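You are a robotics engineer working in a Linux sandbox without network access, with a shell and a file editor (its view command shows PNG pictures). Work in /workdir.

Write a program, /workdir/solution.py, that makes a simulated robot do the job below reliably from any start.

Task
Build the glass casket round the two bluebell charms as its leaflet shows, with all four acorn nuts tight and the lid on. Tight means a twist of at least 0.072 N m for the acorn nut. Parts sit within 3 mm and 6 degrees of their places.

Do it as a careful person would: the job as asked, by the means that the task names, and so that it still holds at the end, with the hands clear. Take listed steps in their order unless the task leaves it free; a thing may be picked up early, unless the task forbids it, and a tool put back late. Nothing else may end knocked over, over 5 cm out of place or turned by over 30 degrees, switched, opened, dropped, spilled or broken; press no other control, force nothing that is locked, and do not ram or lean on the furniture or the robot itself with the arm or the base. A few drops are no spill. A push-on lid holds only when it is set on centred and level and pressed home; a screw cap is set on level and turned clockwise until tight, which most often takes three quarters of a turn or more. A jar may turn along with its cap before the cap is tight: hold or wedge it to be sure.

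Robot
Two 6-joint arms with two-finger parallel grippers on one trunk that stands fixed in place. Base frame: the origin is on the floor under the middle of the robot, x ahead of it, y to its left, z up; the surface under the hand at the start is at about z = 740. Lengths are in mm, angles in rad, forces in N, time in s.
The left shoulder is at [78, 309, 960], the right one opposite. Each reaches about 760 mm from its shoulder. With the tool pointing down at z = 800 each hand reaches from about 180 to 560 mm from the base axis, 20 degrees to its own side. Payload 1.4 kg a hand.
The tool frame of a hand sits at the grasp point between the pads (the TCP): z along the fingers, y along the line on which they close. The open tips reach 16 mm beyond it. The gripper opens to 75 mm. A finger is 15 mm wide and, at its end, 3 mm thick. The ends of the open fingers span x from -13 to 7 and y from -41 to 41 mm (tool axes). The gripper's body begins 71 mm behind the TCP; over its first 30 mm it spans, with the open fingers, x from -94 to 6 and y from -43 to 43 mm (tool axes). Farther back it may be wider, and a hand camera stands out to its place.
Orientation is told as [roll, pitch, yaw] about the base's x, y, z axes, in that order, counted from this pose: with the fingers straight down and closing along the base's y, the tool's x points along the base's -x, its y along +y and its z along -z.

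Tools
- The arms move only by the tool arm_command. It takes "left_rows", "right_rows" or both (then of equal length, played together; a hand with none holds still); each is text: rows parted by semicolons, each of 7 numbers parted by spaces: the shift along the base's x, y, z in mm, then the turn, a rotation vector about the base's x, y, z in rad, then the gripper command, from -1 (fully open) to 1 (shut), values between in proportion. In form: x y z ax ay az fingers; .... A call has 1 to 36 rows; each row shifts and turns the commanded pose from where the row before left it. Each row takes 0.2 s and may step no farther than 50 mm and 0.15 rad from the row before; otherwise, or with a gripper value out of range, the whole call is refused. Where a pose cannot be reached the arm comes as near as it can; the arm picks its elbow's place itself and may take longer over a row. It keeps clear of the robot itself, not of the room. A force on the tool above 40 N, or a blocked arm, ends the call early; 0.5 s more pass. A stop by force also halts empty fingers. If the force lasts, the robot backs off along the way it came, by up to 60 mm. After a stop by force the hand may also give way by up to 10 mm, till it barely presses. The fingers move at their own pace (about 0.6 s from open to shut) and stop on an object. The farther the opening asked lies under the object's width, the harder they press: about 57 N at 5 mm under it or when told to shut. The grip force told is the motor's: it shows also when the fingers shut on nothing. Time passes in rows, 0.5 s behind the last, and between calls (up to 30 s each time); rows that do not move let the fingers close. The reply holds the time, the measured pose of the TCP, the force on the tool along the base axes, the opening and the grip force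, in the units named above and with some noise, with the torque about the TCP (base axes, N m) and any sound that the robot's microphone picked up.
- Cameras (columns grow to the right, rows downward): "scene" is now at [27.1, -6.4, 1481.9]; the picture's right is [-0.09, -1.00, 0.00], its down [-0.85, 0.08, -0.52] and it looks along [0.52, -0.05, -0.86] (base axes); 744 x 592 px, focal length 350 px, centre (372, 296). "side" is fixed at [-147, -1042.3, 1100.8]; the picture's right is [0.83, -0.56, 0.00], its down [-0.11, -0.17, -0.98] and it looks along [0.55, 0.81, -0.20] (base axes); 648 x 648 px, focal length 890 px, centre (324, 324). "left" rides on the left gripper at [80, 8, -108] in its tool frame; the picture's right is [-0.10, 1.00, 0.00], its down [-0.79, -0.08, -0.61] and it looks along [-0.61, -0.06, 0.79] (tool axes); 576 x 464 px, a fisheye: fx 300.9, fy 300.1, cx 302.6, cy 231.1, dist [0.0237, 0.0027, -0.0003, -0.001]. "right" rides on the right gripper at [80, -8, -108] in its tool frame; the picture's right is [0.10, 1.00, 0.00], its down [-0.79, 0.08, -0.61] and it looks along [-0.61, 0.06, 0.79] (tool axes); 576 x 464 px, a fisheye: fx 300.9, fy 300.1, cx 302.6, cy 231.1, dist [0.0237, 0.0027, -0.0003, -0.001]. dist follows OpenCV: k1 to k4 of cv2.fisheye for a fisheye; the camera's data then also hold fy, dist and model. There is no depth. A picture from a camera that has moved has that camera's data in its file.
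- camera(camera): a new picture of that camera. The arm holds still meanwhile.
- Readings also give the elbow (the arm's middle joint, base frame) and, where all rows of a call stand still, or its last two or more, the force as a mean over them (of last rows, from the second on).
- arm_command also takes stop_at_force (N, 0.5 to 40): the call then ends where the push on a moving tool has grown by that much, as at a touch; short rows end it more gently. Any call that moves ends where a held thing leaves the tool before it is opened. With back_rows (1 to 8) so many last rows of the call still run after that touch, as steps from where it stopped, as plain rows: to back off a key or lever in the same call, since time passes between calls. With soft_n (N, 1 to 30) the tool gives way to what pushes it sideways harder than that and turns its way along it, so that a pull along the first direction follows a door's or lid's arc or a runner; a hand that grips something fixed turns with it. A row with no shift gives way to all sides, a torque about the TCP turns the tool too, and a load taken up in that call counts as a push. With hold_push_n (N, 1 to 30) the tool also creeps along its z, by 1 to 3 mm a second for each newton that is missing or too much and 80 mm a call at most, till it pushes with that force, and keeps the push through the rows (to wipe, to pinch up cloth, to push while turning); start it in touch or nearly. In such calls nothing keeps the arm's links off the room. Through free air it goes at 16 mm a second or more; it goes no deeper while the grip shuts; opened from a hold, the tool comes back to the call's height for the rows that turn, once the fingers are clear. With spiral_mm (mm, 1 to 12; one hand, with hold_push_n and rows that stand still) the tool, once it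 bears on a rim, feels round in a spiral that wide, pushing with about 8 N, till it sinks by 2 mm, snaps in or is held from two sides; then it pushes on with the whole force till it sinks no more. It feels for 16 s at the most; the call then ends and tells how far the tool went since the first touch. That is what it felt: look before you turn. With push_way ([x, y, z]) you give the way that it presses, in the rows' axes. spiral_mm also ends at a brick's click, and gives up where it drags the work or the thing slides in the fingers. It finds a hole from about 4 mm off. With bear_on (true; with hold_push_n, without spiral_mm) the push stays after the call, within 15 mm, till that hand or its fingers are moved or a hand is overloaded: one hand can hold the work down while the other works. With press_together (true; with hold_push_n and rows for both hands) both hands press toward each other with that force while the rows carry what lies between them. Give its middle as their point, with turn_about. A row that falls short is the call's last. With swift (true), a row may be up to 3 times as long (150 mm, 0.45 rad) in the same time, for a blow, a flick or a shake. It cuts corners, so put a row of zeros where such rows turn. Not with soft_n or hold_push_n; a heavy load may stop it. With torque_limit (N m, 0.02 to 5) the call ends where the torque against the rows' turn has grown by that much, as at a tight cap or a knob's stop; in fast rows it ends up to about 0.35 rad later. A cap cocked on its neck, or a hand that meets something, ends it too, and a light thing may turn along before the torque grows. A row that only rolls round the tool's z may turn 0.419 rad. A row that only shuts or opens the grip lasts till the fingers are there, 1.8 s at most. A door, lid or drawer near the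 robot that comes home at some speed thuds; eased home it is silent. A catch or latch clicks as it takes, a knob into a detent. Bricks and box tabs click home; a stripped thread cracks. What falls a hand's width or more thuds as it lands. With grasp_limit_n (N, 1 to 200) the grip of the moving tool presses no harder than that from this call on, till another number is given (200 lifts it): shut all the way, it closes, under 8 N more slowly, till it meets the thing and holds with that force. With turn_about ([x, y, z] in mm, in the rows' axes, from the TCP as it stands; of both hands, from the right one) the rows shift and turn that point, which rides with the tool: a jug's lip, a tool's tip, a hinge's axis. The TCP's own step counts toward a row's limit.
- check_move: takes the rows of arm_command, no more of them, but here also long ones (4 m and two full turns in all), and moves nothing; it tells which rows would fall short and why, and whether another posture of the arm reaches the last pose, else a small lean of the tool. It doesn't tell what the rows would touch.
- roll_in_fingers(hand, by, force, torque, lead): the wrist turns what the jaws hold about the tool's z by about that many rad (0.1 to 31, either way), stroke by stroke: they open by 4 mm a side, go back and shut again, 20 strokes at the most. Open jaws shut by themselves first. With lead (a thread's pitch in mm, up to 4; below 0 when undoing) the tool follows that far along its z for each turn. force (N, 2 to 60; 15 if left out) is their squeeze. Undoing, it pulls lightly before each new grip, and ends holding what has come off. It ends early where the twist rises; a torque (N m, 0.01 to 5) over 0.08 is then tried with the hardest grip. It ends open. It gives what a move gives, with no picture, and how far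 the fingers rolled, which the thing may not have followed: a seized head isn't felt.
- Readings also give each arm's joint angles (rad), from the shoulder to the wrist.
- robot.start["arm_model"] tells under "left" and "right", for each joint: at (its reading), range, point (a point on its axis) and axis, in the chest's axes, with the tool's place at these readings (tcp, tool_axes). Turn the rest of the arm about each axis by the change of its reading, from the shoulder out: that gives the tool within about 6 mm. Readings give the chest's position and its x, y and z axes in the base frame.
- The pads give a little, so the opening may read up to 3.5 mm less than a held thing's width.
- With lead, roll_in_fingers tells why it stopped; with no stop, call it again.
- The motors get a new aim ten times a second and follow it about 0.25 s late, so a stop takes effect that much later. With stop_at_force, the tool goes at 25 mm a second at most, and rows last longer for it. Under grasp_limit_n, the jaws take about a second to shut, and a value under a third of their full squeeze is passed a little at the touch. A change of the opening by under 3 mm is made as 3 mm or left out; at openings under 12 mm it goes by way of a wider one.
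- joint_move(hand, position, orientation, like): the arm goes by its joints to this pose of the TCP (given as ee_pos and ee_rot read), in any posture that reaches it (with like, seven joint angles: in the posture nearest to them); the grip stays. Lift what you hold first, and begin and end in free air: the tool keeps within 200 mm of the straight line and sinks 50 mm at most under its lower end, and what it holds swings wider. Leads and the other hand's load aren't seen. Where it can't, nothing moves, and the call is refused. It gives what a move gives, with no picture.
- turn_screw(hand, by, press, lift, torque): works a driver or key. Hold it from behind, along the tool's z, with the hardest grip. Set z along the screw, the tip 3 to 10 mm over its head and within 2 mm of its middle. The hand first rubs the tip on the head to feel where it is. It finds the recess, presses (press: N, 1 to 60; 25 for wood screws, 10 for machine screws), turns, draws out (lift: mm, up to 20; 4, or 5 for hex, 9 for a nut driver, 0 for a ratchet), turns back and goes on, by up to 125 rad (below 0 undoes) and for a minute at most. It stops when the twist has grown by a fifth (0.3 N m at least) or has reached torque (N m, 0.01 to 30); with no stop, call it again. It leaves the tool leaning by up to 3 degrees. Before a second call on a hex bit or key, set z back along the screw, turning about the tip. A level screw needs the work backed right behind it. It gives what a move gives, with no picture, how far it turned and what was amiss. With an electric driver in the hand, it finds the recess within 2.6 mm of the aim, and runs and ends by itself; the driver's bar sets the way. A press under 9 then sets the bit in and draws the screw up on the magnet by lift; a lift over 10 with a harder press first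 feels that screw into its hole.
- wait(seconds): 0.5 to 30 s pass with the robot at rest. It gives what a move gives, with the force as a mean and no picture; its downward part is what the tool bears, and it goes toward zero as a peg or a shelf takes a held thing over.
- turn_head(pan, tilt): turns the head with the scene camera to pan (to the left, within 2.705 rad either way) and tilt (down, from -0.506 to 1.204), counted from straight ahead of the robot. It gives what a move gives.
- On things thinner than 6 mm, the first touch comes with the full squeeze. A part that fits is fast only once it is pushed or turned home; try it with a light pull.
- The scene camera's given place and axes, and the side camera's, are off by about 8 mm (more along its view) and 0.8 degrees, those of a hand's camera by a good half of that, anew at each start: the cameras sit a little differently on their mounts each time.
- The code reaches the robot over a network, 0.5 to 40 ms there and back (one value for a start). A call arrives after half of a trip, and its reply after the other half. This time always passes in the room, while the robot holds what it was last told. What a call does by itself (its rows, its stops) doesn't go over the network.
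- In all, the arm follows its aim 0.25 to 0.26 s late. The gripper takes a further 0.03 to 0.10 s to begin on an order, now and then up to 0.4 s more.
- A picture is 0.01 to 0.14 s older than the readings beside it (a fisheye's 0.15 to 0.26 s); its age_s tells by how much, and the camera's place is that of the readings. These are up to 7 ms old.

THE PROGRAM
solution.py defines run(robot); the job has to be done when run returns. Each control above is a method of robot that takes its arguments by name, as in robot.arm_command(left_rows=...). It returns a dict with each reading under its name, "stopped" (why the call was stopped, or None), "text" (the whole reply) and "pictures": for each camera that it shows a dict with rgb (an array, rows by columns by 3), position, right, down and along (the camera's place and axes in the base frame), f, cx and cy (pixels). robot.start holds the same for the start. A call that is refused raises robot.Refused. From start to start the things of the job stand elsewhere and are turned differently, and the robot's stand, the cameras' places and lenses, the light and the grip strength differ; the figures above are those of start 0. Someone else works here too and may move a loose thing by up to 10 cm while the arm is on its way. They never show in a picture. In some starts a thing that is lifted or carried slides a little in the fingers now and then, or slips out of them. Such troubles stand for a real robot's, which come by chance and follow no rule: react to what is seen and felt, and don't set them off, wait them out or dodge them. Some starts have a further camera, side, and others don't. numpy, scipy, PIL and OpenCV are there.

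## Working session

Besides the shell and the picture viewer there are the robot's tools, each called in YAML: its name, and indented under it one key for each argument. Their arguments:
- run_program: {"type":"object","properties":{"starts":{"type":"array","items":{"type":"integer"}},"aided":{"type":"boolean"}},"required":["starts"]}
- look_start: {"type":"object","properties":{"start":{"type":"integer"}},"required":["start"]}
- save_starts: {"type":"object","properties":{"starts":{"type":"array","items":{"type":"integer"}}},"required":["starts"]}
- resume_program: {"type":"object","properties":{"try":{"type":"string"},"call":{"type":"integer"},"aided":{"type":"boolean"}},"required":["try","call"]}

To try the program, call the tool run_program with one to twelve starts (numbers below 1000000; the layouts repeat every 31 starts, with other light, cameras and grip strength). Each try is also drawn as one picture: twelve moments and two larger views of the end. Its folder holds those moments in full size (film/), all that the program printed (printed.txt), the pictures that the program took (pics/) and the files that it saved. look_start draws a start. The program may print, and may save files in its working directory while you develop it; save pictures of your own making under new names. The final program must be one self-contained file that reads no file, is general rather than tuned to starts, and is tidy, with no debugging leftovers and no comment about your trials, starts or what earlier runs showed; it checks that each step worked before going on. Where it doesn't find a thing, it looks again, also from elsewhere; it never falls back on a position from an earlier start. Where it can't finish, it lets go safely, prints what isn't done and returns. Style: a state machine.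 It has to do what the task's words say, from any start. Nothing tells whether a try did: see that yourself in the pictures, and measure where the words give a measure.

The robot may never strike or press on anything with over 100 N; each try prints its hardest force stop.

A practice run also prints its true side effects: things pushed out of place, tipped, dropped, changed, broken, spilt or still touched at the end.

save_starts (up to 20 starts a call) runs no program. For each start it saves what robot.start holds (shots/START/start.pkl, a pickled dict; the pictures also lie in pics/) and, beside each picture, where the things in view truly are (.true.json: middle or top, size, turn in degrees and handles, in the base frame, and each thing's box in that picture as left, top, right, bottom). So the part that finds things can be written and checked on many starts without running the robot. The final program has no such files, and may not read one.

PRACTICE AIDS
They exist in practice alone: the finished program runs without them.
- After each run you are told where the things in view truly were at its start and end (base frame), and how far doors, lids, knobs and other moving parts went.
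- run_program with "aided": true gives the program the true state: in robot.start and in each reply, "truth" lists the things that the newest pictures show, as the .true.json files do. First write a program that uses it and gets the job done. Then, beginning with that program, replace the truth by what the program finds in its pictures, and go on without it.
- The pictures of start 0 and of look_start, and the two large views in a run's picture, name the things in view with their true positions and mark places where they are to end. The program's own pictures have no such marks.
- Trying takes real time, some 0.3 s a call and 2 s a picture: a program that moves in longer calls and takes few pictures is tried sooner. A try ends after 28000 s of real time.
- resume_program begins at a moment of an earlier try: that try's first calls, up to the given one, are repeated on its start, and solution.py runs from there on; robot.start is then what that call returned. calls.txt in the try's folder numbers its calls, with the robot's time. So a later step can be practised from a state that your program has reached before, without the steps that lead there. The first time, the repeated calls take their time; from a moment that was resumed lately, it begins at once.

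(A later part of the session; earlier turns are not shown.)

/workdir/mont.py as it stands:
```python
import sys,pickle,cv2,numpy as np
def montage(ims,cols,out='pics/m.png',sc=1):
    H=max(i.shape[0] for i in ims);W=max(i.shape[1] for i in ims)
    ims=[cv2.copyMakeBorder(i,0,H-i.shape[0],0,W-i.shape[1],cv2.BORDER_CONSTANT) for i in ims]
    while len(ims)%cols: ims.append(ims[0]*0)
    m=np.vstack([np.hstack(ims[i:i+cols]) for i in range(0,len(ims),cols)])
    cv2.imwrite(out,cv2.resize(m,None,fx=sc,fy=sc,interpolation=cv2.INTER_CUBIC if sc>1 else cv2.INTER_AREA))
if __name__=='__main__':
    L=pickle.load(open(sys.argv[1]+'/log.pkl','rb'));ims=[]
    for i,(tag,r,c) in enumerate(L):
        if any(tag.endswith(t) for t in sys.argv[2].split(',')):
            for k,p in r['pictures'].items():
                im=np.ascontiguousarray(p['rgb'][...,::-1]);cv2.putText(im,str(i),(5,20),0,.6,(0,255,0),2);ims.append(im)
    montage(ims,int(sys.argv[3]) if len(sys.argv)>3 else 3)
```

```bash
cd /workdir && cat src/f_sight.py src/g_survey.py src/i_reach.py
```

```text
# ---------------------------------------------------------------- finding the large parts again

def in_sight(view, thing, share=0.55, within=300):
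    eye = apply(inv(thing.pose), view.pose[:3, 3])
    return norm(eye) < within and len(edge_pixels(view, thing.shape, thing.pose)[0]) > share * len(thing.shape.edges(eye)[0])


RESTING = (20, 20, 0.2, 0.002, 0.002, 0.15)
LEVEL, NEARLY_LEVEL = (20, 20, 0.5, 0.004, 0.004, 0.15), (20, 20, 3, 0.02, 0.02, 0.15)
PLATES = ("base", "cushion", "rack", "rim board", "nut board")


def rest_level(T):
    return TABLE + RIM_REST * (T[2, 3] > TABLE + 8)


def rests(kind, T):
    """Whether a large part at that pose stands level on the table, or the rim on its board."""
    return slant(T) < 3 * DEG and abs(T[2, 3] - (rest_level(T) if kind == "rim" else TABLE)) < 6


def chart_of(scene, view, but=(), margin=3, plates=False):
    """The chart of a picture, with the things in `but` left out, or all of them but their flat tops."""
    bodies = [body for thing in but if thing.kind != "wall" for body in thing.bodies(plates and thing.kind in PLATES)]
    return Chart(view.without(*bodies, margin=margin), GRID[scene.free_around(GRID) > 15])


def past_load(view):
    """The view without what the hand holds."""
    return view if view.arm.held is None else view.without(*view.arm.held.bodies())


def fit_standing(view, shape, T, span):
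    """Fits a shape that stands about level, within `span` pixels of pose T."""
    guesses = [moved(T, np.r_[0, 0, 0, 0, 0, turn]) for turn in np.arange(-3, 4) * 0.03]
    free = search(view, shape, T, span)
    starts = [T] + slide(view, shape, guesses, span, True)[:4] + ([] if free.pose is None else [levelled(free.pose)])
    fits = sorted((refine([view], shape, start, LEVEL, 4, T) for start in starts), key=lambda fit: -fit.score)
    return best(refine([view], shape, fit.pose, NEARLY_LEVEL, 3) for fit in fits[:3]), free


def sight(rig, view, thing, span=12, least=0.3, within=0, turn=0.25):
    """Fits a part that stands level on the table or its board, and learns from it. Tells whether it was found.

    With `within`, the part is first sought by its colours that far around.
    """
    shape, guess, clear = thing.shape, thing.pose, past_load(view)
    if within:
        rough = chart_of(rig.scene, clear).locate(paint_of(thing), guess, within, turn)
        say('   rough', thing.kind, rough.score, dif(guess, rough.pose))
        if rough.score < 0.25:
            return False
        guess = rough.pose
    fit = fit_standing(clear, shape, guess, span)[0] if rig.calibrated else search(clear, shape, guess, span)
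    say('   fit', thing.kind, fit.score, fit.count, fit.pose is not None and dif(guess, fit.pose))
    if fit.score < least or slant(fit.pose) > 12 * DEG or rig.calibrated and not rests(thing.kind, fit.pose):
        return False
    thing.anchor = rig.learn(view, fit, rest_level(guess), thing.anchor)
    for other in rig.scene.things:
        if other.anchor is not None:
            other.put(flat(*rig.anchors[other.anchor]))
    clear.pose = view.pose
    thing.put(levelled(refine([clear], shape, fit.pose, RESTING, 3, thing.pose).pose))
    return True


def register(view, thing, span=8):
    """Takes the camera's pose from a large part in the picture, however that stands."""
    standing, free = fit_standing(past_load(view), thing.shape, thing.pose, span)
    fit = free if free.score > standing.score + 0.02 else standing
    if fit.score < 0.25:
        raise Lost(thing)
    view.pose = thing.pose @ inv(fit.pose) @ view.pose


def fit_fallen(scene, view, thing, place):
    """A large part near that place, level or leaning on other things."""
    chart, tilts = chart_of(scene, view), np.arange(-60, 61, 12) * DEG
    rough = [chart.locate(paint_of(thing), flat(*place[:2], TABLE + z, 0), 110, np.pi / 2) for z in range(0, 61, 12)]
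    starts = [fit.pose @ shift(z=6) @ pose(rz(turn) @ rot((a, b, 0))) @ shift(z=-6) for fit in sorted(rough, key=lambda fit: -fit.score)[:3]
              for a, b, turn in itertools.product(tilts, tilts, (-0.12, 0, 0.12))]
    fits = [refine([view], thing.shape, T) for T in slide(view, thing.shape, starts, 22)[:25]]
    return best(fit for fit in fits if fit.pose[2, 3] > TABLE - 6 and fit.count > 50)


CALIBRATION_VIEWS = ((0, 0.3, 0, 130), (-0.9, 0.1, 0.2, 110), (-1.8, 0, -0.2, 90), (-0.7, 0.7, 0, 80), (0, -0.4, 0.1, 80),
                     (0.6, 0.6, -0.1, 90), (1.8, 0.1, 0.2, 90), (1.0, -0.3, -0.2, 80), (0, 0, 0, 70))


def calibrate(rig, arm, things):
    """Looks at known parts from many sides, to learn the arm's errors and its camera's seat."""
    things = sorted(things, key=lambda thing: arm.distance(thing.place))
    views = []
    for k, (turn, tilt, lean, distance) in enumerate(CALIBRATION_VIEWS):
        target = things[0] if tilt < 0 else things[k % len(things)]
        arm.travel(arm.viewpoint(target.place + (0, 0, 15), turn, tilt, lean, distance + 40 * (k < 2)))
        views.append(arm.look())
        if k == 1:
            arm.find_mount(views)
        for view in views if k == 1 else views[-1:] if k > 1 else ():
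            for thing in things:
                view.pose = arm.true(view.q, view.slack) @ arm.mount
                if in_sight(view, thing):
                    sight(rig, view, thing, 15, within=70 * (k < 3 or thing.anchor is None))
    arm.find_mount(views)


# ---------------------------------------------------------------- knowing where everything is

LARGE = ("base", "cushion", "rack", "rim", "lid")
PANES = ("long pane", "short pane")
SMALL = {"charm": 2, "nut": 4}
HEAD_VIEWS = ((0, 0.95), (-0.4, 1.05), (0.4, 1.05), (0, 0.7))
LEAST_SCORE = {"charm": 0.27, "nut": 0.8}


class Surveyor(Rig):
    """Finds the large things with the head's camera, and the small ones with those of the hands."""

    def __init__(self, robot):
        super().__init__(robot)
        self.head_error = np.eye(4)

    @property
    def base(self):
        return self.scene.one("base")

    def carrier(self, thing):
        return next((other for other in self.scene.things if thing in other.parts), None)

    def nearest_arm(self, place):
        return min(self.arms, key=lambda arm: arm.distance(place))

    def head_view(self, pan, tilt):
        for arm in self.arms:
            if not arm.parked:
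                arm.park()
        self.call("turn_head", pan=pan, tilt=tilt)
        view = View(self.robot.camera(camera="scene")["pictures"]["scene"])
        view.pose = self.head_error @ view.pose
        return view

    def take_stock(self):
        for angles in HEAD_VIEWS:
            found = lay_out(self.head_view(*angles))
            missing = [kind for kind in LARGE if not found.all(kind)]
            if not missing:
                self.scene.things, self.scene.outline = found.things, found.outline
                return
        raise Trouble("not found: " + ", ".join(missing))

    def calibrate_arms(self):
        """Calibrates both arms, and brings what only the head has seen into line with what they saw."""
        large = self.scene.all(*LARGE)
        surveyed = {thing: thing.pose for thing in self.scene.things}
        outline = np.c_[self.scene.outline, np.zeros(len(self.scene.outline))]
        for arm in self.arms:
            calibrate(self, arm, [self.base] + sorted(set(large) - {self.base}, key=lambda thing: arm.distance(thing.place))[:2])
            seen = [thing for thing in large if thing.anchor is not None]
            if len(seen) < 2:
                raise Trouble("the %s hand's camera does not find the parts" % arm.name)
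            change = rigid_match(np.array([surveyed[thing][:3, 3] for thing in seen]), np.array([thing.place for thing in seen]))
            for thing in self.scene.things:
                if thing.anchor is None and thing.kind != "slab" and self.carrier(thing) is None:
                    thing.put(change @ surveyed[thing])
            self.scene.outline = apply(change, outline)[:, :2].astype(np.float32)
        self.head_error, self.calibrated = change @ self.head_error, True
        self.scene.one("rim board").put(shift(z=TABLE - self.scene.one("rim").place[2]) @ self.scene.one("rim").pose)

    def review(self, angles=HEAD_VIEWS[0], radius=150):
        """Finds anew, with the head's camera, the large things that have been moved. Gives the picture."""
        view, held = self.head_view(*angles), [arm.held for arm in self.arms]
        for thing in self.scene.all(*LARGE):
            if thing in held or self.carrier(thing) is not None:
                continue
            others = [other for other in self.scene.things if other not in (thing, *thing.parts)
                      and other.kind not in (*SMALL, "rim board")]
            chart, paint = chart_of(self.scene, view, others, 0), paint_of(thing)
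            here, fit = chart.locate(paint, thing.pose, 12, 0.08), chart.locate(paint, thing.pose, radius, np.pi / 2)
            say('   review', thing.kind, here.score, fit.score, dif(thing.pose, fit.pose))
            if fit.score > max(here.score + 0.12, 0.4):
                thing.put(fit.pose)
                thing.anchor = None
                if thing.kind == "rim" and norm((thing.place - self.scene.one("rim board").place)[:2]) > 40:
                    thing.put(chart.locate(paint, shift(z=TABLE - thing.place[2]) @ thing.pose, 20, 0.1).pose)
        return view

    def overviews(self, arm):
        """Poses from which a hand's camera looks down on the table."""
        poses = [hand_pose(shoulder(arm.side) + rz(azimuth) @ (r, 0, z), azimuth + turn, tilt)
                 for azimuth in np.arange(-40, 81, 15) * DEG * -arm.side for r in (240, 330, 420, 510) for z in (-40, 60)
                 for turn in (0, 1.3, -1.3) for tilt in (0, 0.3)]
        return [T for T in poses if arm.spare(T) > SPARE and T[0, 3] > 200 and arm.room(T) > 30]

    def is_new(self, kind, place, but=None, share=1.0):
        return all(norm((thing.middle - place)[:2]) > share * (14, 26, 30)[(thing.kind, kind).count("charm")]
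                   for thing in self.scene.all(*SMALL) if thing is not but)

    def strangers(self, view, but=None, close=True, everywhere=False):
        """Nuts and charms in a picture that are not known yet, as (kind, place); and the view that was searched."""
        low = self.scene.all(*SMALL, "nut board")
        chart = chart_of(self.scene, view, [thing for thing in self.scene.things if thing not in low], 3 if close else 1, everywhere)
        for board in self.scene.all("nut board") if close else ():
            fit = refine([chart.view.showing(40 * chart.tints["table"])], board.shape, board.pose, (3, 3, 0.01, 1e-4, 1e-4, 0.01), 4)
            board.pose = fit.pose if fit.score > 0.3 else board.pose
        found = []
        for _, kind, place in chart.small_things(close):
            if everywhere:
                for _ in range(2):
                    place = view.on_level(view.pixel(place), levels_at(self.scene, place, 0)[-1] + 9)
            room = self.scene.free_around(place[None], low + self.scene.all(*PLATES, *PANES) * everywhere)[0]
            if abs(place[1]) < 560 and room > 1 and self.is_new(kind, place, but):
                found.append((kind, place))
        return found, chart.view

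    def missing(self):
        return [kind for kind, count in SMALL.items() for _ in range(count - len(self.scene.all(kind)))]

    def search_table(self, centre, dropped=False):
        """Looks over the table, first near that place, until all charms and nuts are known."""
        found, blanks = self.strangers(self.review(), close=False)[0], []
        spots = GRID[self.scene.free_around(GRID, self.scene.all(*SMALL, *PLATES, *PANES)) > 4]
        weight = 1 / (1 + (norm(spots - centre[:2], axis=1) / 150) ** 2)
        poses = [(arm, T) for arm in self.arms if arm.held is None for T in self.overviews(arm)]

        def overlooked(view, margin):
            return np.all([overlooks(view, spots + margin * corner) for corner in CORNERS], axis=0)

        def gain(arm, T):
            arm.open_view.pose = T @ arm.mount
            return weight[overlooked(arm.open_view, 8)].sum() * (0.6 if arm.parked else 1)

        for k in range(16):
            say('overview', k, [(k, p[:2].round()) for k, p in found])
            for kind, place in found:
                fresh = self.is_new(kind, place) and sum(norm(place - blank) < 20 for blank in blanks) < 2
                if self.missing() and fresh and not self.take_in(kind, place):
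                    blanks.append(place)
            if not self.missing():
                return
            if k == 6:
                found = self.strangers(self.review(HEAD_VIEWS[1]), close=False)[0]
                continue
            arm, T = poses.pop(np.argmax([gain(*entry) for entry in poses]))
            arm.grip = -1.0
            arm.travel(T)
            found, view = self.strangers(arm.look(), everywhere=dropped or k > 3)
            weight[overlooked(arm.open_view, 8)] *= 0.3
            weight[overlooked(view, 14)] *= 0.1
        raise Trouble("not found: a " + " and a ".join(self.missing()))

    def take_in(self, kind, place):
        """Studies what may be a charm or nut, and keeps it if it is one."""
        thing = self.scene.add(kind, flat(*place[:2], levels_at(self.scene, place, 0.1)[-1], 0))
        try:
            self.study(thing, SMALL)
        except Lost:
            self.scene.things.remove(thing)
            return False
        kin = [other for other in self.scene.all(thing.kind) if other is not thing]
        if len(kin) == SMALL[thing.kind]:
            # One too many: one of the others has been moved since it was seen.
            loose = [other for other in kin if self.carrier(other) is None]
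            self.scene.things.remove(min(loose or [thing], key=lambda other: norm(other.place - thing.place)))
        return True

    def study(self, thing, kinds=()):
        """Looks at a charm or nut from two sides, to tell how it lies and which of the kinds it is."""
        views, free, upright = [], [arm for arm in self.arms if arm.held is None], stands(thing) and not kinds
        for turn in (0.7, -0.9):
            _, T, arm = min(((*arm.overlook(thing.middle, turn), arm) for arm in free),
                            key=lambda way: way[0] + 0.1 * way[2].distance(thing.middle) + 1000 * bool(views and way[2] is not views[0].arm))
            if T is None:
                raise Lost(thing, "cannot be looked at")
            arm.grip = -1.0
            arm.travel(T)
            views.append(arm.look())
            place, spread = thing.middle, 8
            if len(views) == 1 or not thing.studied:
                near = [other for _, other in self.strangers(views[-1], thing)[0] if norm(other - place) < 45]
                place, spread = min(near, key=lambda other: norm(other - thing.middle), default=place), 18
            thing.studied, hope, levels = False, 0, levels_at(self.scene, place, spread + 6)
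            for kind in kinds or [thing.kind]:
                fit = fit_nut(views, place, levels, spread, upright) if kind == "nut" else fit_charm(views, place, levels, spread)
                say('   study', arm.name[0], kind, fit.score, fit.pose is not None and show(fit.pose), place[:2].round())
                merit = fit.score / LEAST_SCORE[kind] / (1 if kinds else 0.85)
                hope = max(hope, merit)
                if merit > 1 and self.is_new(kind, fit.pose[:3, 3], thing, 0.6):
                    thing.become(kind, fit.pose)
                    thing.studied, thing.views = True, views
                    break
            if hope < 0.5:
                break
        if not thing.studied:
            raise Lost(thing)

    def look_at(self, place, turn, distance=110):
        """A picture of a place by the nearer of the free hands."""
        arm = min(self.arms, key=lambda arm: (arm.held is not None, arm.distance(place)))
        arm.grip = -1.0
        arm.travel(arm.viewpoint(place, turn, distance=distance))
        return arm.look()

    def find_again(self, thing):
        """Seeks a large part that has been moved or has fallen."""
        fallen = []
        for angles, turn in zip(HEAD_VIEWS, (0.3, -0.9, 1.0)):
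            self.review(angles, 250)
            view = self.look_at(thing.place + 15 * UP, turn, 130)
            if sight(self, view, thing, 25) or sight(self, view, thing, within=110, turn=np.pi / 2):
                return
            fallen.append(fit_fallen(self.scene, view, thing, thing.place))
            say('   fallen', thing.kind, fallen[-1].score, fallen[-1].pose is not None and show(fallen[-1].pose))
            if best(fallen).score > 0.5 - 0.08 * len(fallen):
                thing.put(best(fallen).pose)
                return
        raise Lost(thing, "is not found")


# ---------------------------------------------------------------- things beyond reach

def hook_pose(place, direction, bar, aside, pitch, margin):
    """Pose of the rim round a place, with one bar on the table `margin` beyond it and the rest pitched up."""
    inner, half = (31, 51) if bar % 2 else (51, 31)
    edge = flat(*place[:2], TABLE + 0.5, direction) @ shift(margin + 13, aside * (half - margin))
    return edge @ pose(ry(pitch)) @ shift(-inner - 13) @ pose(rz(-bar * np.pi / 2))


class Gatherer(Worker):
    """Brings into reach what lies too far: small things with the rim as a rake, panes by sliding their rack."""

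    rack_home = None

    def free(self, thing):
        """Makes a thing that cannot be picked up as it lies easier to get at."""
        loose = [other for other in self.scene.all("cushion", "lid", *SMALL) if other is not thing and self.carrier(other) is None]
        for other in sorted(loose, key=lambda other: norm(other.place - thing.place))[:3]:
            if pick_cost(self, other) < np.inf and pick_cost(self, thing, [other]) < pick_cost(self, thing) - 5:
                return self.put_aside(other)
        if thing.kind not in SMALL or self.carrier(self.scene.one("rim")) is not None:
            raise Trouble("the %s cannot be reached" % thing.kind)
        self.rake(thing)

    def free_run(self, arm, thing, direction):
        """The places through which a small thing can be drawn in that direction."""
        radius = 18 if thing.kind == "charm" else 10
        ignore = self.scene.all(*SMALL) + self.scene.all("nut board") * bool(thing.corners()[:, 2].max() > TABLE + 17)
        run = thing.middle + np.outer(np.arange(0, 161, 8), rz(direction)[:, 0])
        room = self.scene.free_around(run, ignore)
        stop = (room < min(radius + 4, room[0] - 1)) | (np.array([arm.distance(p) for p in run]) < 570)
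        return run[:np.r_[stop, True].argmax()]

    def rake_path(self, arm, grip, thing, start, run):
        """The rim's poses while it draws a thing along the run, as far as rim and hand stay clear."""
        skin, small, path, lift = Thing("rim", None).skin(), self.scene.all("rim", *SMALL), [], 0
        highest = 10 if thing.corners()[:, 2].max() > TABLE + 17 else 1.5
        for place in run:
            T = shift(*(place - run[0])) @ start
            while self.scene.clearance(apply(shift(z=lift) @ T, skin), small, table=False) < 1 and lift <= highest:
                lift += 1
            T = shift(z=lift) @ T
            hand = placed(arm.side, T @ grip.pose, hand_points(13))
            if lift > highest or self.scene.clearance(hand, small, table=False) < 1.5 or arm.spare(T @ grip.pose) < 8:
                break
            path.append(T)
        return path

    def plan_rake(self, thing):
        """The best way to drop the rim over a thing and draw it nearer: a plan, and the rim's path."""
        rim, arm, radius = self.scene.one("rim"), self.nearest_arm(thing.middle), 17 if thing.kind == "charm" else 9
        outward, skin, starts = arm.azimuth(thing.middle), rim.skin(), []
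        for grip in rake_grips():
            T = rim.pose @ grip.pose
            cost = reach_cost(arm, T) + room_cost(arm, T, grip.opening, rim, self.scene.all("rim board"))
            bars = [bar for bar in range(4) if rz(bar * np.pi / 2)[:, 0] @ grip.pose[:3, 3] < 0 and cost < np.inf]
            for bar, turn, aside, pitch, margin in itertools.product(
                    bars, np.arange(-48, 49, 8) * DEG, (-1, 0, 1), np.arange(0, 19, 3) * DEG, (3.5, 6, 10)):
                start = hook_pose(thing.middle, outward + turn, bar, aside, pitch, radius + margin)
                total = cost + reach_cost(arm, start @ grip.pose) * 1.5 + 25 / margin + 10 * pitch
                if total < np.inf and apply(start @ grip.pose, BULK_POINTS)[:, 2].min() > TABLE + 7:
                    starts.append((total, grip, start, outward + turn, margin))
        runs = {k: self.free_run(arm, thing, outward + np.pi + k * 8 * DEG) for k in range(-7, 8)}
        chosen, route, least = None, None, np.inf
        for cost, grip, start, direction, margin in sorted(starts, key=lambda entry: entry[0]):
            if cost >= least:
                break
            landing = apply(start, skin)
            room = min(self.scene.clearance(landing, [rim, thing], table=False),
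                       self.scene.clearance(landing, self.scene.all("rim", "nut board", "rim board", *SMALL), table=False) - 4)
            if room < 1:
                continue
            cost += max(4 - room, 0) + 4 * (thing.distance(landing).min() < 1)
            for k, run in runs.items():
                askew = abs(outward + k * 8 * DEG - direction)
                if askew > 25 * DEG or len(run) < 4 or cost + 8 * askew + max(arm.distance(run[-1]) - 610, 0) / 3 >= least:
                    continue
                path = self.rake_path(arm, grip, thing, start, run)
                end = run[max(len(path) - 2, 0)]
                total = cost + 8 * askew + max(arm.distance(end) - 610, 0) / 3
                if len(path) > 3 and total < least:
                    chosen, route, least = Plan(arm, grip, start, total), (path, end), total
        return chosen, route

    def rake(self, thing):
        rim = self.scene.one("rim")
        chosen, route = self.plan_rake(thing)
        if chosen is None:
            raise Trouble("the %s cannot be raked" % thing.kind)
        path, end = route
        arm = self.fetch(rim, chosen)
        arm.travel(above(arm, path[0] @ inv(arm.hold), 30))
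        self.check_hold(arm, arm.look(), 2)
        goals = [T @ inv(arm.hold) for T in path]
        if arm.spare(goals[0]) < 4:
            goals = [T @ chosen.grip.pose for T in path]
        arm.settle(shift(z=15) @ goals[0], (1.5, 1.5, 3), 1.0 * DEG, 5)
        say('   rake over', dif(goals[0], arm.pose), arm.spare(goals[0]))
        press_down(arm, goals[0], 0, beyond=1.5)
        say('   rake down', dif(goals[0], arm.pose)); arm.send([], hold=1); arm.look()
        for goal in goals[1:]:
            if arm.glide(shift(z=-1.5) @ goal, hold=0):
                break
        say('   rake end', dif(goals[-1], arm.pose)); arm.send([], hold=1); arm.look()
        arm.nudge(4 * unit(path[0][:3, 3] - path[-1][:3, 3]), hold=0)
        arm.rise(35)
        thing.put(shift(*(end - thing.middle)) @ thing.pose)
        for other in self.scene.all(*SMALL):
            other.studied &= norm(other.place - thing.place) > 150
        self.set_down(arm, arm.origin)
        self.study(thing)

    def rack_cost(self, rack, T):
        """What speaks against sliding the rack to a pose."""
        step, footprint = between(rack.pose, T), np.array(frame(65, 95, 0, 16))
        way = [moved(rack.pose, step * u) for u in np.linspace(0, 1, 7)[1:]]
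        points = np.vstack([apply(A, footprint) for A in way]) + 4 * UP
        now = self.scene.clearance(apply(rack.pose, footprint) + 4 * UP, [rack, *rack.parts], table=False)
        room = self.scene.clearance(points, [rack, *rack.parts], table=False)
        if room < min(4, now - 1) or self.scene.inside([T[:3, 3]])[0] < 55:
            return np.inf
        return max(15 - room, 0) / 3 + max(-self.scene.inside(apply(T, footprint)).min(), 0) / 8

    def plan_rack(self):
        """A plan that slides the rack to where the panes that are left can be picked up."""
        rack, targets, least = self.scene.one("rack"), [], np.inf
        pane = max(rack.parts, key=lambda pane: self.nearest_arm(pane.place).distance(pane.place))
        steps = itertools.product(range(-180, 21, 10), range(-150, 151, 15), [0], [0], [0], np.arange(-48, 49, 12) * DEG)
        for cost, step in sorted(((norm(step[:2]) / 12 + 8 * abs(step[5]), step) for step in steps)):
            T = moved(rack.pose, np.array(step))
            there = T @ rack.parts[pane]
            arm = self.nearest_arm(there[:3, 3])
            if cost < least + 3 and arm.distance(there[:3, 3]) < 625:
                cost += min(grip.cost + 2 * reach_cost(arm, there @ grip.pose) for grip in grips(pane))
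                cost += self.rack_cost(rack, T) if cost < least + 3 else np.inf
                if cost < np.inf:
                    targets.append((T, cost))
                    least = min(least, cost)
        chosen = plan(self, rack, targets, rail_grips())
        if chosen is None:
            inward = self.nearest_arm(rack.place).azimuth(rack.place) + np.pi
            targets = [shift(*45 * rz(inward + a)[:, 0]) @ rack.pose for a in (0, 0.3, -0.3, 0.6, -0.6)]
            chosen = plan(self, rack, [(T, self.rack_cost(rack, T) + k) for k, T in enumerate(targets)],
                          [grip for lean in (8, -8) for grip in rail_grips(lean * DEG)])
        return chosen

    def plan_rack_home(self):
        rack = self.scene.one("rack")
        step = between(self.rack_home, rack.pose)
        targets = [moved(self.rack_home, step * (*[min(left / norm(step[:3]), 1)] * 3, 0, 0, 0)) for left in (0, 12, 24, 34)]
        return plan(self, rack, [(T, 2 * k + min(self.rack_cost(rack, T), 50)) for k, T in enumerate(targets)], rail_grips())

    def slide_rack(self, chosen):
        rack = self.scene.one("rack")
        if chosen is None:
            raise Trouble("no way to slide the rack")
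        arm = self.take_hold(rack, chosen)
        self.rack_home = rack.pose if self.rack_home is None else self.rack_home
        start, goal = arm.pose, chosen.target @ inv(arm.hold)
        step = between(start, goal)
        count = int(max(norm(step[:3]) / 15, abs(step[5]) / 0.1)) + 1
        for u in np.r_[np.arange(1, count + 1) / count, 1]:
            if arm.glide(moved(start, step * u), pace=5, hold=0) or norm(arm.aim[:3, 3] - arm.reading[:3, 3]) > 18:
                break
        say('   slid', dif(goal, arm.pose), arm.force)
        release(arm, chosen.grip.opening, 65)
        rack.put(flat(*rack.place[:2], TABLE, heading(rack.pose)))
        self.look_again(arm, rack)
```

```bash
cd /workdir && cat dev/dbg.py dev/main.py build.py && cat lib.py && ls runs/036_start62 | head -50 && tail -n 45 runs/036_start73/detail.txt | cut -c1-220
```

```text
import pickle, time, traceback, io, base64, zlib
np.set_printoptions(precision=2, suppress=True, linewidth=170)
LOG=[]
CALLS=[0]
def say(*a): print('[%d]'%CALLS[0],*[np.round(x,2) if isinstance(x,(float,np.floating)) else x for x in a])
def show(T): return '(%.1f %.1f %.1f yaw %.1f slant %.1f)'%(*T[:3,3],heading(T)/DEG,slant(T)/DEG)
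def dif(A,B):
    e=between(A,B);return '(%.2f %.2f %.2f | %.2f %.2f %.2f)'%(*e[:3],*e[3:]/DEG)
class Spy:
    def __init__(s,r): s.r=r; s.start=r.start; s.Refused=r.Refused; s.last_truth=None; s.see(r.start)
    def see(s,rep):
        if rep.get('truth'): s.last_truth=rep['truth']
    def __getattr__(s,n):
        def f(**k):
            CALLS[0]+=1
            rep=getattr(s.r,n)(**k); s.see(rep)
            if rep.get('stopped'): say('STOP',n,rep['stopped'])
            if 'sound' in rep.get('text','') or 'hear' in rep.get('text',''): say('SOUND',[l for l in rep['text'].split('\n') if 'sound' in l or 'hear' in l])
            return rep
        return f
_look=Arm.look
def look(self,*a,**k):
    v=_look(self,*a,**k); v.index=CALLS[0]
    LOG.append(dict(index=v.index,arm=self.name,q=v.q,slack=v.slack,gap=v.gap,pose=v.pose,tool=self.pose,mount=self.mount,errors=self.errors.copy(),lens={k:x for k,x in v.picture.items()},
        things=[(t.kind,t.pose.copy()) for t in self.scene.things],hold=self.hold,truth=self.rig.robot.last_truth))
    LOG[-1]['lens']['rgb']=cv2.imencode('.png',v.rgb)[1]
    return v
Arm.look=look
def dump(): pickle.dump(LOG,open('log.pkl','wb'))
class _P(pickle.Pickler):
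    def persistent_id(s,o):
        if isinstance(o,type) and globals().get(o.__name__) is o: return o.__name__
        if isinstance(o,Spy): return '!robot'
        if isinstance(o,View): return ('!view',{k:v for k,v in o.picture.items() if k!='rgb'},cv2.imencode('.png',o.hidden)[1].tobytes())
def checkpoint(name,obj):
    f=io.BytesIO();_P(f).dump((CALLS[0],obj));open('ck_%s.pkl'%name,'wb').write(f.getvalue());say('CHECKPOINT',name)
def blank(lens,h):
    h=cv2.imdecode(np.frombuffer(h,np.uint8),0);v=View({**lens,'rgb':np.zeros(h.shape+(3,),np.uint8)});v.hidden=h;return v
def restore(robot,data=None):
    class U(pickle.Unpickler):
        def persistent_load(s,i): return robot if i=='!robot' else None if i=='!none' else blank(*i[1:]) if type(i) is tuple else globals()[i]
    CALLS[0],obj=U(io.BytesIO(data or zlib.decompress(base64.b64decode(RESUME[min(RESUME,key=lambda t:abs(t-robot.start['time']))])))).load();return obj
def truth_of(robot,name): return [t for t in robot.last_truth if t['name']==name]
def truth_survey(rig):
    robot=rig.robot;sc=rig.scene
    for a in rig.arms: a.swing([hand_pose((230,470*a.side,970),.7*a.side)]);a.parked=True
    rig.call('turn_head',pan=0,tilt=.95);robot.camera(camera='scene')
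    for n,k,z in(('casket base','base',740),('casket rim','rim',757),('casket lid','lid',740),('velvet cushion','cushion',740),('casket rim','rim board',740),('acorn board','nut board',740)):
        for t in truth_of(robot,n): sc.add(k,flat(*t['centre'][:2],z,(t['yaw']+90*(k=='nut board'))*DEG))
    ps=sorted(truth_of(robot,'long pane')+truth_of(robot,'short pane'),key=lambda t:t['centre'][0])
    c=np.mean([t['centre'] for t in ps],0);R=sc.add('rack',flat(*c[:2],740,ps[0]['yaw']*DEG))
    for k,t in enumerate(ps): R.parts[sc.add(t['name'],R.pose@shift(0,(k-1.5)*48,8))]=shift(0,(k-1.5)*48,8)
    for t in truth_of(robot,'bluebell charm'):
        T=flat(*t['centre'][:2],t['centre'][2]-6,t['yaw']*DEG+np.pi/2);sc.add('charm',T)
    for t in truth_of(robot,'acorn nut'):
        sc.add('nut',shift(*t['centre'])@pose(rz(t['yaw']*DEG)@rx(t['tilt']*DEG))@shift(z=-9))
def guarded(f):
    def run(robot):
        t0=time.time()
        try: f(Spy(robot))
        except Exception: print(traceback.format_exc()[-600:])
        finally: dump();say('real time',time.time()-t0)
    return run
MOVES=[]
_send=Arm.send
def send(self,aims,hold=2,**o):
    q0=self.q;r=_send(self,aims,hold,**o)
    MOVES.append(dict(call=CALLS[0],arm=self.name,known=self.aim_known,q0=q0,q=self.q,qa=inverse(self.side,self.aim)[0],n=len(aims),hold=hold,force=self.force,pose=self.pose,gap=self.gap,opt=o));return r
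Arm.send=send
_dump=dump
def dump(): _dump();pickle.dump(MOVES,open('moves.pkl','wb'))
_sight=sight
def sight(rig,view,thing,*a,**k):
    old=thing.pose;an=thing.anchor;r=_sight(rig,view,thing,*a,**k)
    if not QUIET or not r: say('sight',view.arm.name,thing.kind,r,dif(old,thing.pose),an,thing.anchor)
    return r
QUIET=False
_say=say
DETAIL=[]
def say(*a):
    line='[%d] '%CALLS[0]+' '.join(str(np.round(x,2) if isinstance(x,(float,np.floating)) else x) for x in a)
    DETAIL.append(line)
    if not QUIET: print(line)
def tell(*a): say(*a);QUIET and print(DETAIL[-1])
_dump2=dump
def dump(): _dump2();open('detail.txt','w').write('\n'.join(DETAIL)+'\n')
def sight(rig,view,thing,*a,**k):
    old=thing.pose;an=thing.anchor;r=_sight(rig,view,thing,*a,**k);say('sight',view.arm.name,thing.kind,r,dif(old,thing.pose),an,thing.anchor);return r
STOP_AT=globals().get('STOP_AT');START_AT=globals().get('START_AT')
_print=print
def print(*a):
    if a and not str(a[0]).startswith('['): tell(*a)
    else: _print(*a)
@guarded
def run(robot):
    if robot.start['time']>0: w,state=restore(robot);state=START_AT or state;w.setbacks=0
    else: w,state=Builder(robot),'survey';pickle.dump(robot.last_truth,open('truth0.pkl','wb'))
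    t0=time.time()
    while state is not None and state!=STOP_AT:
        say('STATE',state,round(time.time()-t0),getattr(w,'reply',{}).get('time'))
        state=w.step(state)
        checkpoint('%04d_%s'%(CALLS[0],state),(w,state))
        if w.setbacks>MAXSET: break
    tell('END',state,'setbacks',w.setbacks,'tight',len(w.tight),'seated',len(w.seated))
import sys,glob,base64,zlib,pickle,pickletools,os
src=''.join(open(f).read() for f in sorted(glob.glob('/workdir/src/*.py')))
extra='';res={}
for n in sys.argv[1:]:
    if n.endswith('.pkl'):
        d=open(n,'rb').read();call=next(a for op,a,_ in pickletools.genops(d) if op.name.startswith('BININT'))
        t=[float(l.split()[1]) for l in open(os.path.dirname(n)+'/calls.txt') if l.split()[0]==str(call)][0]
        res[t]=base64.b64encode(zlib.compress(d));print(os.path.dirname(n).split('/')[-1],'call',call,'time',t)
    elif '=' in n: extra+='\n'+n+'\n'
    else: extra+='\n\n'+open('/workdir/dev/'+n+'.py').read()
if res: extra+='\nRESUME=%r\n'%res
open('/workdir/solution.py','w').write(src+extra)
compile(src+extra,'solution.py','exec')
import glob,pickle,json,sys,os,time
for f in sorted(glob.glob('/workdir/src/*.py')): exec(compile(open(f).read(),f,'exec'))
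np.set_printoptions(precision=2,suppress=True,linewidth=170)
from mont import montage
def show(T): return '(%.1f %.1f %.1f yaw %.1f slant %.1f)'%(*T[:3,3],heading(T)/DEG,slant(T)/DEG)
_logs={}
def logof(run):
    if run not in _logs: _logs[run]={e['index']:e for e in pickle.load(open(f'/workdir/runs/{run}/log.pkl','rb'))}
    return _logs[run]
def getview(run,i):
    e=logof(run)[i]
    if 'rgb' not in e['lens']: return oldview(run,i)
    v=View({**e['lens'],'rgb':cv2.imdecode(e['lens']['rgb'],1)});v.pose=e['pose'];v.e=e;v.gap=e['gap'];v.tool=e['tool'];v.index=i
    v.things={}
    for k,T in e['things']: v.things.setdefault(k,[]).append(T)
    for s in gripper_solids(e['gap']): v.hide(apply(inv(e['mount']),s))
    return v
def dif(A,B):
    e=between(A,B);return '(%.2f %.2f %.2f | %.2f %.2f %.2f)'%(*e[:3],*e[3:]/DEG)
def bgr(v): return np.ascontiguousarray(v.rgb[...,::-1])
def sheet(run,idx,cols=3,sc=1):
    ims=[]
    for i in idx or logof(run):
        a=bgr(getview(run,i));cv2.putText(a,str(i),(5,22),0,.7,(0,0,255),2);ims.append(a)
    montage(ims,cols,sc=sc)
def picfile(run,i):
    calls=[l.split() for l in open(f'/workdir/runs/{run}/calls.txt')];cams=[int(c[0]) for c in calls if 'camera' in c]
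    fs=sorted([f for f in glob.glob(f'/workdir/runs/{run}/pics/*.png') if int(os.path.basename(f).split('_')[0])>0],key=lambda f:int(os.path.basename(f).split('_')[0]))
    if len(fs)==len(cams): return fs[cams.index(i)]
    p=logof(run)[i]['lens']['position']
    return min(fs,key=lambda f:norm(np.array(json.load(open(f[:-4]+'.json')).get('position',(0,0,0)))-p))
def oldview(run,i):
    e=logof(run)[i];f=picfile(run,i)
    v=View({**e['lens'],'rgb':np.ascontiguousarray(cv2.imread(f)[...,::-1])});v.pose=e['pose'];v.e=e
    if 'mount' in e:
        v.gap=e['gap']
        for s in gripper_solids(e['gap']): v.hide(apply(inv(e['mount']),s))
    return v
def zoom(v,box,s,gain=1.3):
    x0,y0,x1,y1=box
    a=cv2.warpAffine(np.ascontiguousarray(v.rgb[...,::-1]),np.array([[1/s,0,x0],[0,1/s,y0]]),(int((x1-x0)*s),int((y1-y0)*s)),flags=cv2.INTER_CUBIC|cv2.WARP_INVERSE_MAP)
    return (255*(a/255.)**(1/gain)).astype(np.uint8)
def dots(a,uv,box,s,col,r=1):
    for u in np.reshape(uv,(-1,2)): cv2.circle(a,tuple(np.round((u-box[:2])*s*8).astype(int)),int(8*r),col,-1,cv2.LINE_AA,3)
def draw(v,shape,T,s=None,box=None,gain=1.3,W=750):
    P,uv,t,n=edge_pixels(v,shape,T);off,st=nearest_edges(v,uv,t,n,2,1)
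    box=np.array((*(uv.min(0)-10),*(uv.max(0)+10)) if box is None else box,float)
    s=s or W/max(box[2]-box[0],(box[3]-box[1])*1.3)
    a=zoom(v,box,s,gain);ok=(abs(off)<.7)&(st>0);dots(a,uv[ok],box,s,(0,255,0));dots(a,uv[~ok],box,s,(0,0,255));return a
def moves(run,lo=0,hi=1e9):
    for m in pickle.load(open(f'/workdir/runs/{run}/moves.pkl','rb')):
        if lo<=m['call']<=hi:
            s=1 if m['arm']=='left' else -1
            a=forward(s,m['qa']);r=forward(s,m['q'])
            print(m['call'],m['arm'][0],'K' if m['known'] else '?',m['n'],m['hold'],np.round(m['pose'][:3,3],1),'lag',np.round(r[:3,3]-a[:3,3],1),'F',m['force'],m['gap'],m['opt'] or '')
def load(path):
    G=globals()
    class U(pickle.Unpickler):
        def persistent_load(s,i): return None if i in('!robot','!none') or type(i) is tuple else G[i]
    return U(open('/workdir/runs/'+path,'rb')).load()[1]
def plot(sc,extra=(),s=1.0,pts=()):
    a=np.full((int(800*s),int(1300*s),3),255,np.uint8)
    px=lambda P:np.round(np.c_[(550-P[:,1])*s,(900-P[:,0])*s]).astype(np.int32)
    if sc.outline is not None: cv2.polylines(a,[px(np.array(sc.outline))],True,(255,120,0),1)
    for side in(1,-1):
        for r in(460,525,680): cv2.circle(a,tuple(px(shoulder(side)[None])[0].tolist()),int(r*s),(220,220,220),1)
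    for t in list(sc.things)+list(extra):
        for lo,hi in t.solids: cv2.polylines(a,[cv2.convexHull(px(apply(t.pose,box_corners(lo,hi))))],True,(0,0,255) if t in extra else (0,0,0) if t.kind in SOLIDS else (0,150,0),1)
    for p in pts: cv2.circle(a,tuple(px(np.array(p)[None])[0].tolist()),3,(255,0,255),-1)
    return a
def world(v):
    sc=Scene();sc.things=[Thing(k,T) for k,T in v.e['things']];b=sc.one('base')
    for t in sc.things:
        s=inv(b.pose)@t.pose
        if t is not b and t.kind in('cushion','charm','long pane','short pane','rim','nut') and (abs(s[:2,3])<(62,42)).all() and 5<s[2,3]<63 and not(v.e['hold'] is not None and norm((v.tool@v.e['hold'])[:3,3]-t.place)<4 and v.gap<60): b.parts[t]=s
    return sc
def heldthing(v,sc): return min(sc.things,key=lambda t:norm((v.tool@v.e['hold'])[:3,3]-t.place))
def isheld(v,sc):
    if v.e['hold'] is None or v.gap>62: return None
    h=heldthing(v,sc);return h if norm((v.tool@v.e['hold'])[:3,3]-h.place)<.01 else None
calls.txt
ck_0043_find_parts.pkl
ck_0070_place_base.pkl
ck_0092_place_base.pkl
ck_0112_fit_cushion.pkl
ck_0112_place_base.pkl
ck_0154_fit_charms.pkl
ck_0186_fit_charms.pkl
ck_0222_fit_charms.pkl
ck_0222_fit_panes.pkl
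ck_0304_fit_panes.pkl
ck_0341_fit_panes.pkl
ck_0381_fit_panes.pkl
ck_0397_fit_panes.pkl
ck_0439_fit_panes.pkl
ck_0439_return_rack.pkl
ck_0455_gather_nuts.pkl
ck_0455_return_rack.pkl
ck_0465_recover.pkl
ck_0472_fit_rim.pkl
ck_0472_gather_nuts.pkl
ck_0508_fit_nuts.pkl
ck_0637_fit_nuts.pkl
ck_0795_fit_nuts.pkl
ck_0958_fit_nuts.pkl
ck_1095_fit_nuts.pkl
ck_1166_tighten_nuts.pkl
ck_1784_fit_lid.pkl
ck_1798_recover.pkl
ck_1818_fit_lid.pkl
ck_1832_recover.pkl
ck_1834_recover.pkl
ck_1845_fit_lid.pkl
ck_1899_recover.pkl
ck_1915_fit_lid.pkl
ck_1917_recover.pkl
ck_1932_fit_lid.pkl
ck_1934_recover.pkl
ck_1939_fit_lid.pkl
ck_1950_recover.pkl
detail.txt
film
film.png
log.pkl
moves.pkl
pics
printed.txt
solution.py
truth0.pkl
[2079]    review lid 0.95 0.95 (-4.00 -1.50 0.00 | 0.00 0.00 0.38)
[2079]    review base 0.82 0.82 (-5.00 2.50 0.00 | 0.00 0.00 -0.03)
[2079]    review rack 0.66 0.66 (2.00 0.00 0.00 | 0.00 0.00 0.33)
[2081] sight left base True (0.05 -0.05 0.07 | 0.00 0.00 -0.18) 91 91
[2081] CHECKPOINT 2081_fit_lid
[2081] STATE fit_lid 4962 3340.6
[2081] take lid right tilt 0 cost 0.0 (400.3 -168.1 740.0 yaw -0.3 slant 0.0) -> (394.5 22.5 796.0 yaw 76.9 slant 0.0)
[2084] sight right lid True (0.62 -1.34 -0.97 | 0.00 0.00 0.30) None 94
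[2093]    hold lid 0.6 96 (-0.25 -0.56 0.14 | 0.23 1.27 -0.16) 0.6 (0.01 -0.00 0.02 | -0.01 -0.01 -0.00)
[2093] sight right base True (0.19 -0.64 0.26 | 0.00 0.00 -0.71) 91 91
[2093]    miss [ -4.62  -2.65 -14.39] [ 1.1  1.  -0.9]
[2104]    hold lid 0.64 96 (0.00 0.04 0.02 | -0.01 0.47 0.05) 0.64 (-0.12 0.04 -0.16 | 0.20 0.16 -0.06)
[2104] sight right base True (-0.78 0.48 0.24 | 0.00 0.00 0.24) 91 91
[2104]    miss [-0.64  0.99  0.9 ] [0.43 0.19 0.21]
[2109]    hold lid 0.7 97 (-0.03 -0.01 -0.02 | 0.10 -0.17 0.06) 0.7 (0.05 -0.02 0.07 | -0.09 -0.07 0.03)
[2109] sight right base True (-0.07 -0.05 0.18 | 0.00 0.00 -0.03) 91 91
[2109]    miss [0.21 0.07 0.44] [-0.12 -0.11 -0.06]
[2115]    entry -1.16 (0.33 0.07 -1.16 | 0.52 -0.36 0.12)
[2129]    end -0.62 (0.60 -0.04 -0.62 | 0.59 -1.37 0.00)
[2130] STOP arm_command stopped in row 1 (right hand): the force on the tool passed its limit at 40 N (the readings are from after the stop); the commanded pose is now the measured one
[2133] sight right base True (1.02 4.02 -1.11 | 0.00 0.00 0.75) None 95
[2136] sight right base False (0.00 0.00 0.00 | 0.00 0.00 0.00) 95 95
[2136]    inspect lid 0.3 247 (-6.03 -7.13 -2.77 | -3.35 -0.34 0.14)
[2136] fit_lid: the lid is not in its place
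[2136] CHECKPOINT 2136_recover
[2136] STATE recover 5055 3412.0
[2136] CHECKPOINT 2136_fit_lid
[2136] STATE fit_lid 5055 3412.0
[2136] take lid left tilt 0 cost 0.0 (400.5 18.8 792.8 yaw 77.4 slant 3.4) -> (394.8 26.3 795.5 yaw 77.3 slant 0.0)
[2139] sight left base True (0.00 -4.56 0.26 | 0.00 0.00 -0.94) 95 95
[2139]    confirm lid 0.2 (0.17 -2.00 -0.17 | -0.46 0.55 0.10)
[2146]    hold lid 0.4 87 (-0.20 0.84 -2.51 | -1.09 -0.27 -0.74) 0.41 (0.06 0.34 0.23 | 1.03 -0.10 0.09)
[2146] sight left base True (2.07 -0.79 0.13 | 0.00 0.00 0.71) None 96
[2146]    miss [  2.2    0.65 -22.26] [-0.79 -0.81  0.72]
[2154]    hold lid 0.41 87 (0.53 -0.38 0.65 | -0.27 -5.03 -0.48) 0.43 (0.02 0.23 0.34 | 1.11 -0.10 0.09)
[2154] sight left base True (0.43 1.21 -0.26 | 0.00 0.00 0.01) 96 96
[2154]    miss [0.   2.12 0.98] [-4.8   0.93 -0.56]
[2161]    hold lid 0.42 86 (-1.66 -0.12 0.40 | -0.05 -4.43 -0.61) 0.43 (-0.01 -0.00 0.00 | 0.10 0.07 0.04)
[2161] sight left base True (0.59 1.23 0.43 | 0.00 0.00 0.05) 96 97
[2161]    miss [-0.25 -0.17 -0.34] [-4.08  1.12 -0.73]
[2171]    hold lid 0.32 86 (-2.81 0.18 1.28 | -0.38 -3.17 -0.77) 0.45 (0.30 0.92 0.76 | 6.88 -1.72 -0.22)
[2171] sight left base False (0.00 0.00 0.00 | 0.00 0.00 0.00) 97 97
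[2171] fit_lid: the base is not where it was
[2171] CHECKPOINT 2171_recover
[2171] END recover setbacks 8 tight 4 seated 12
```

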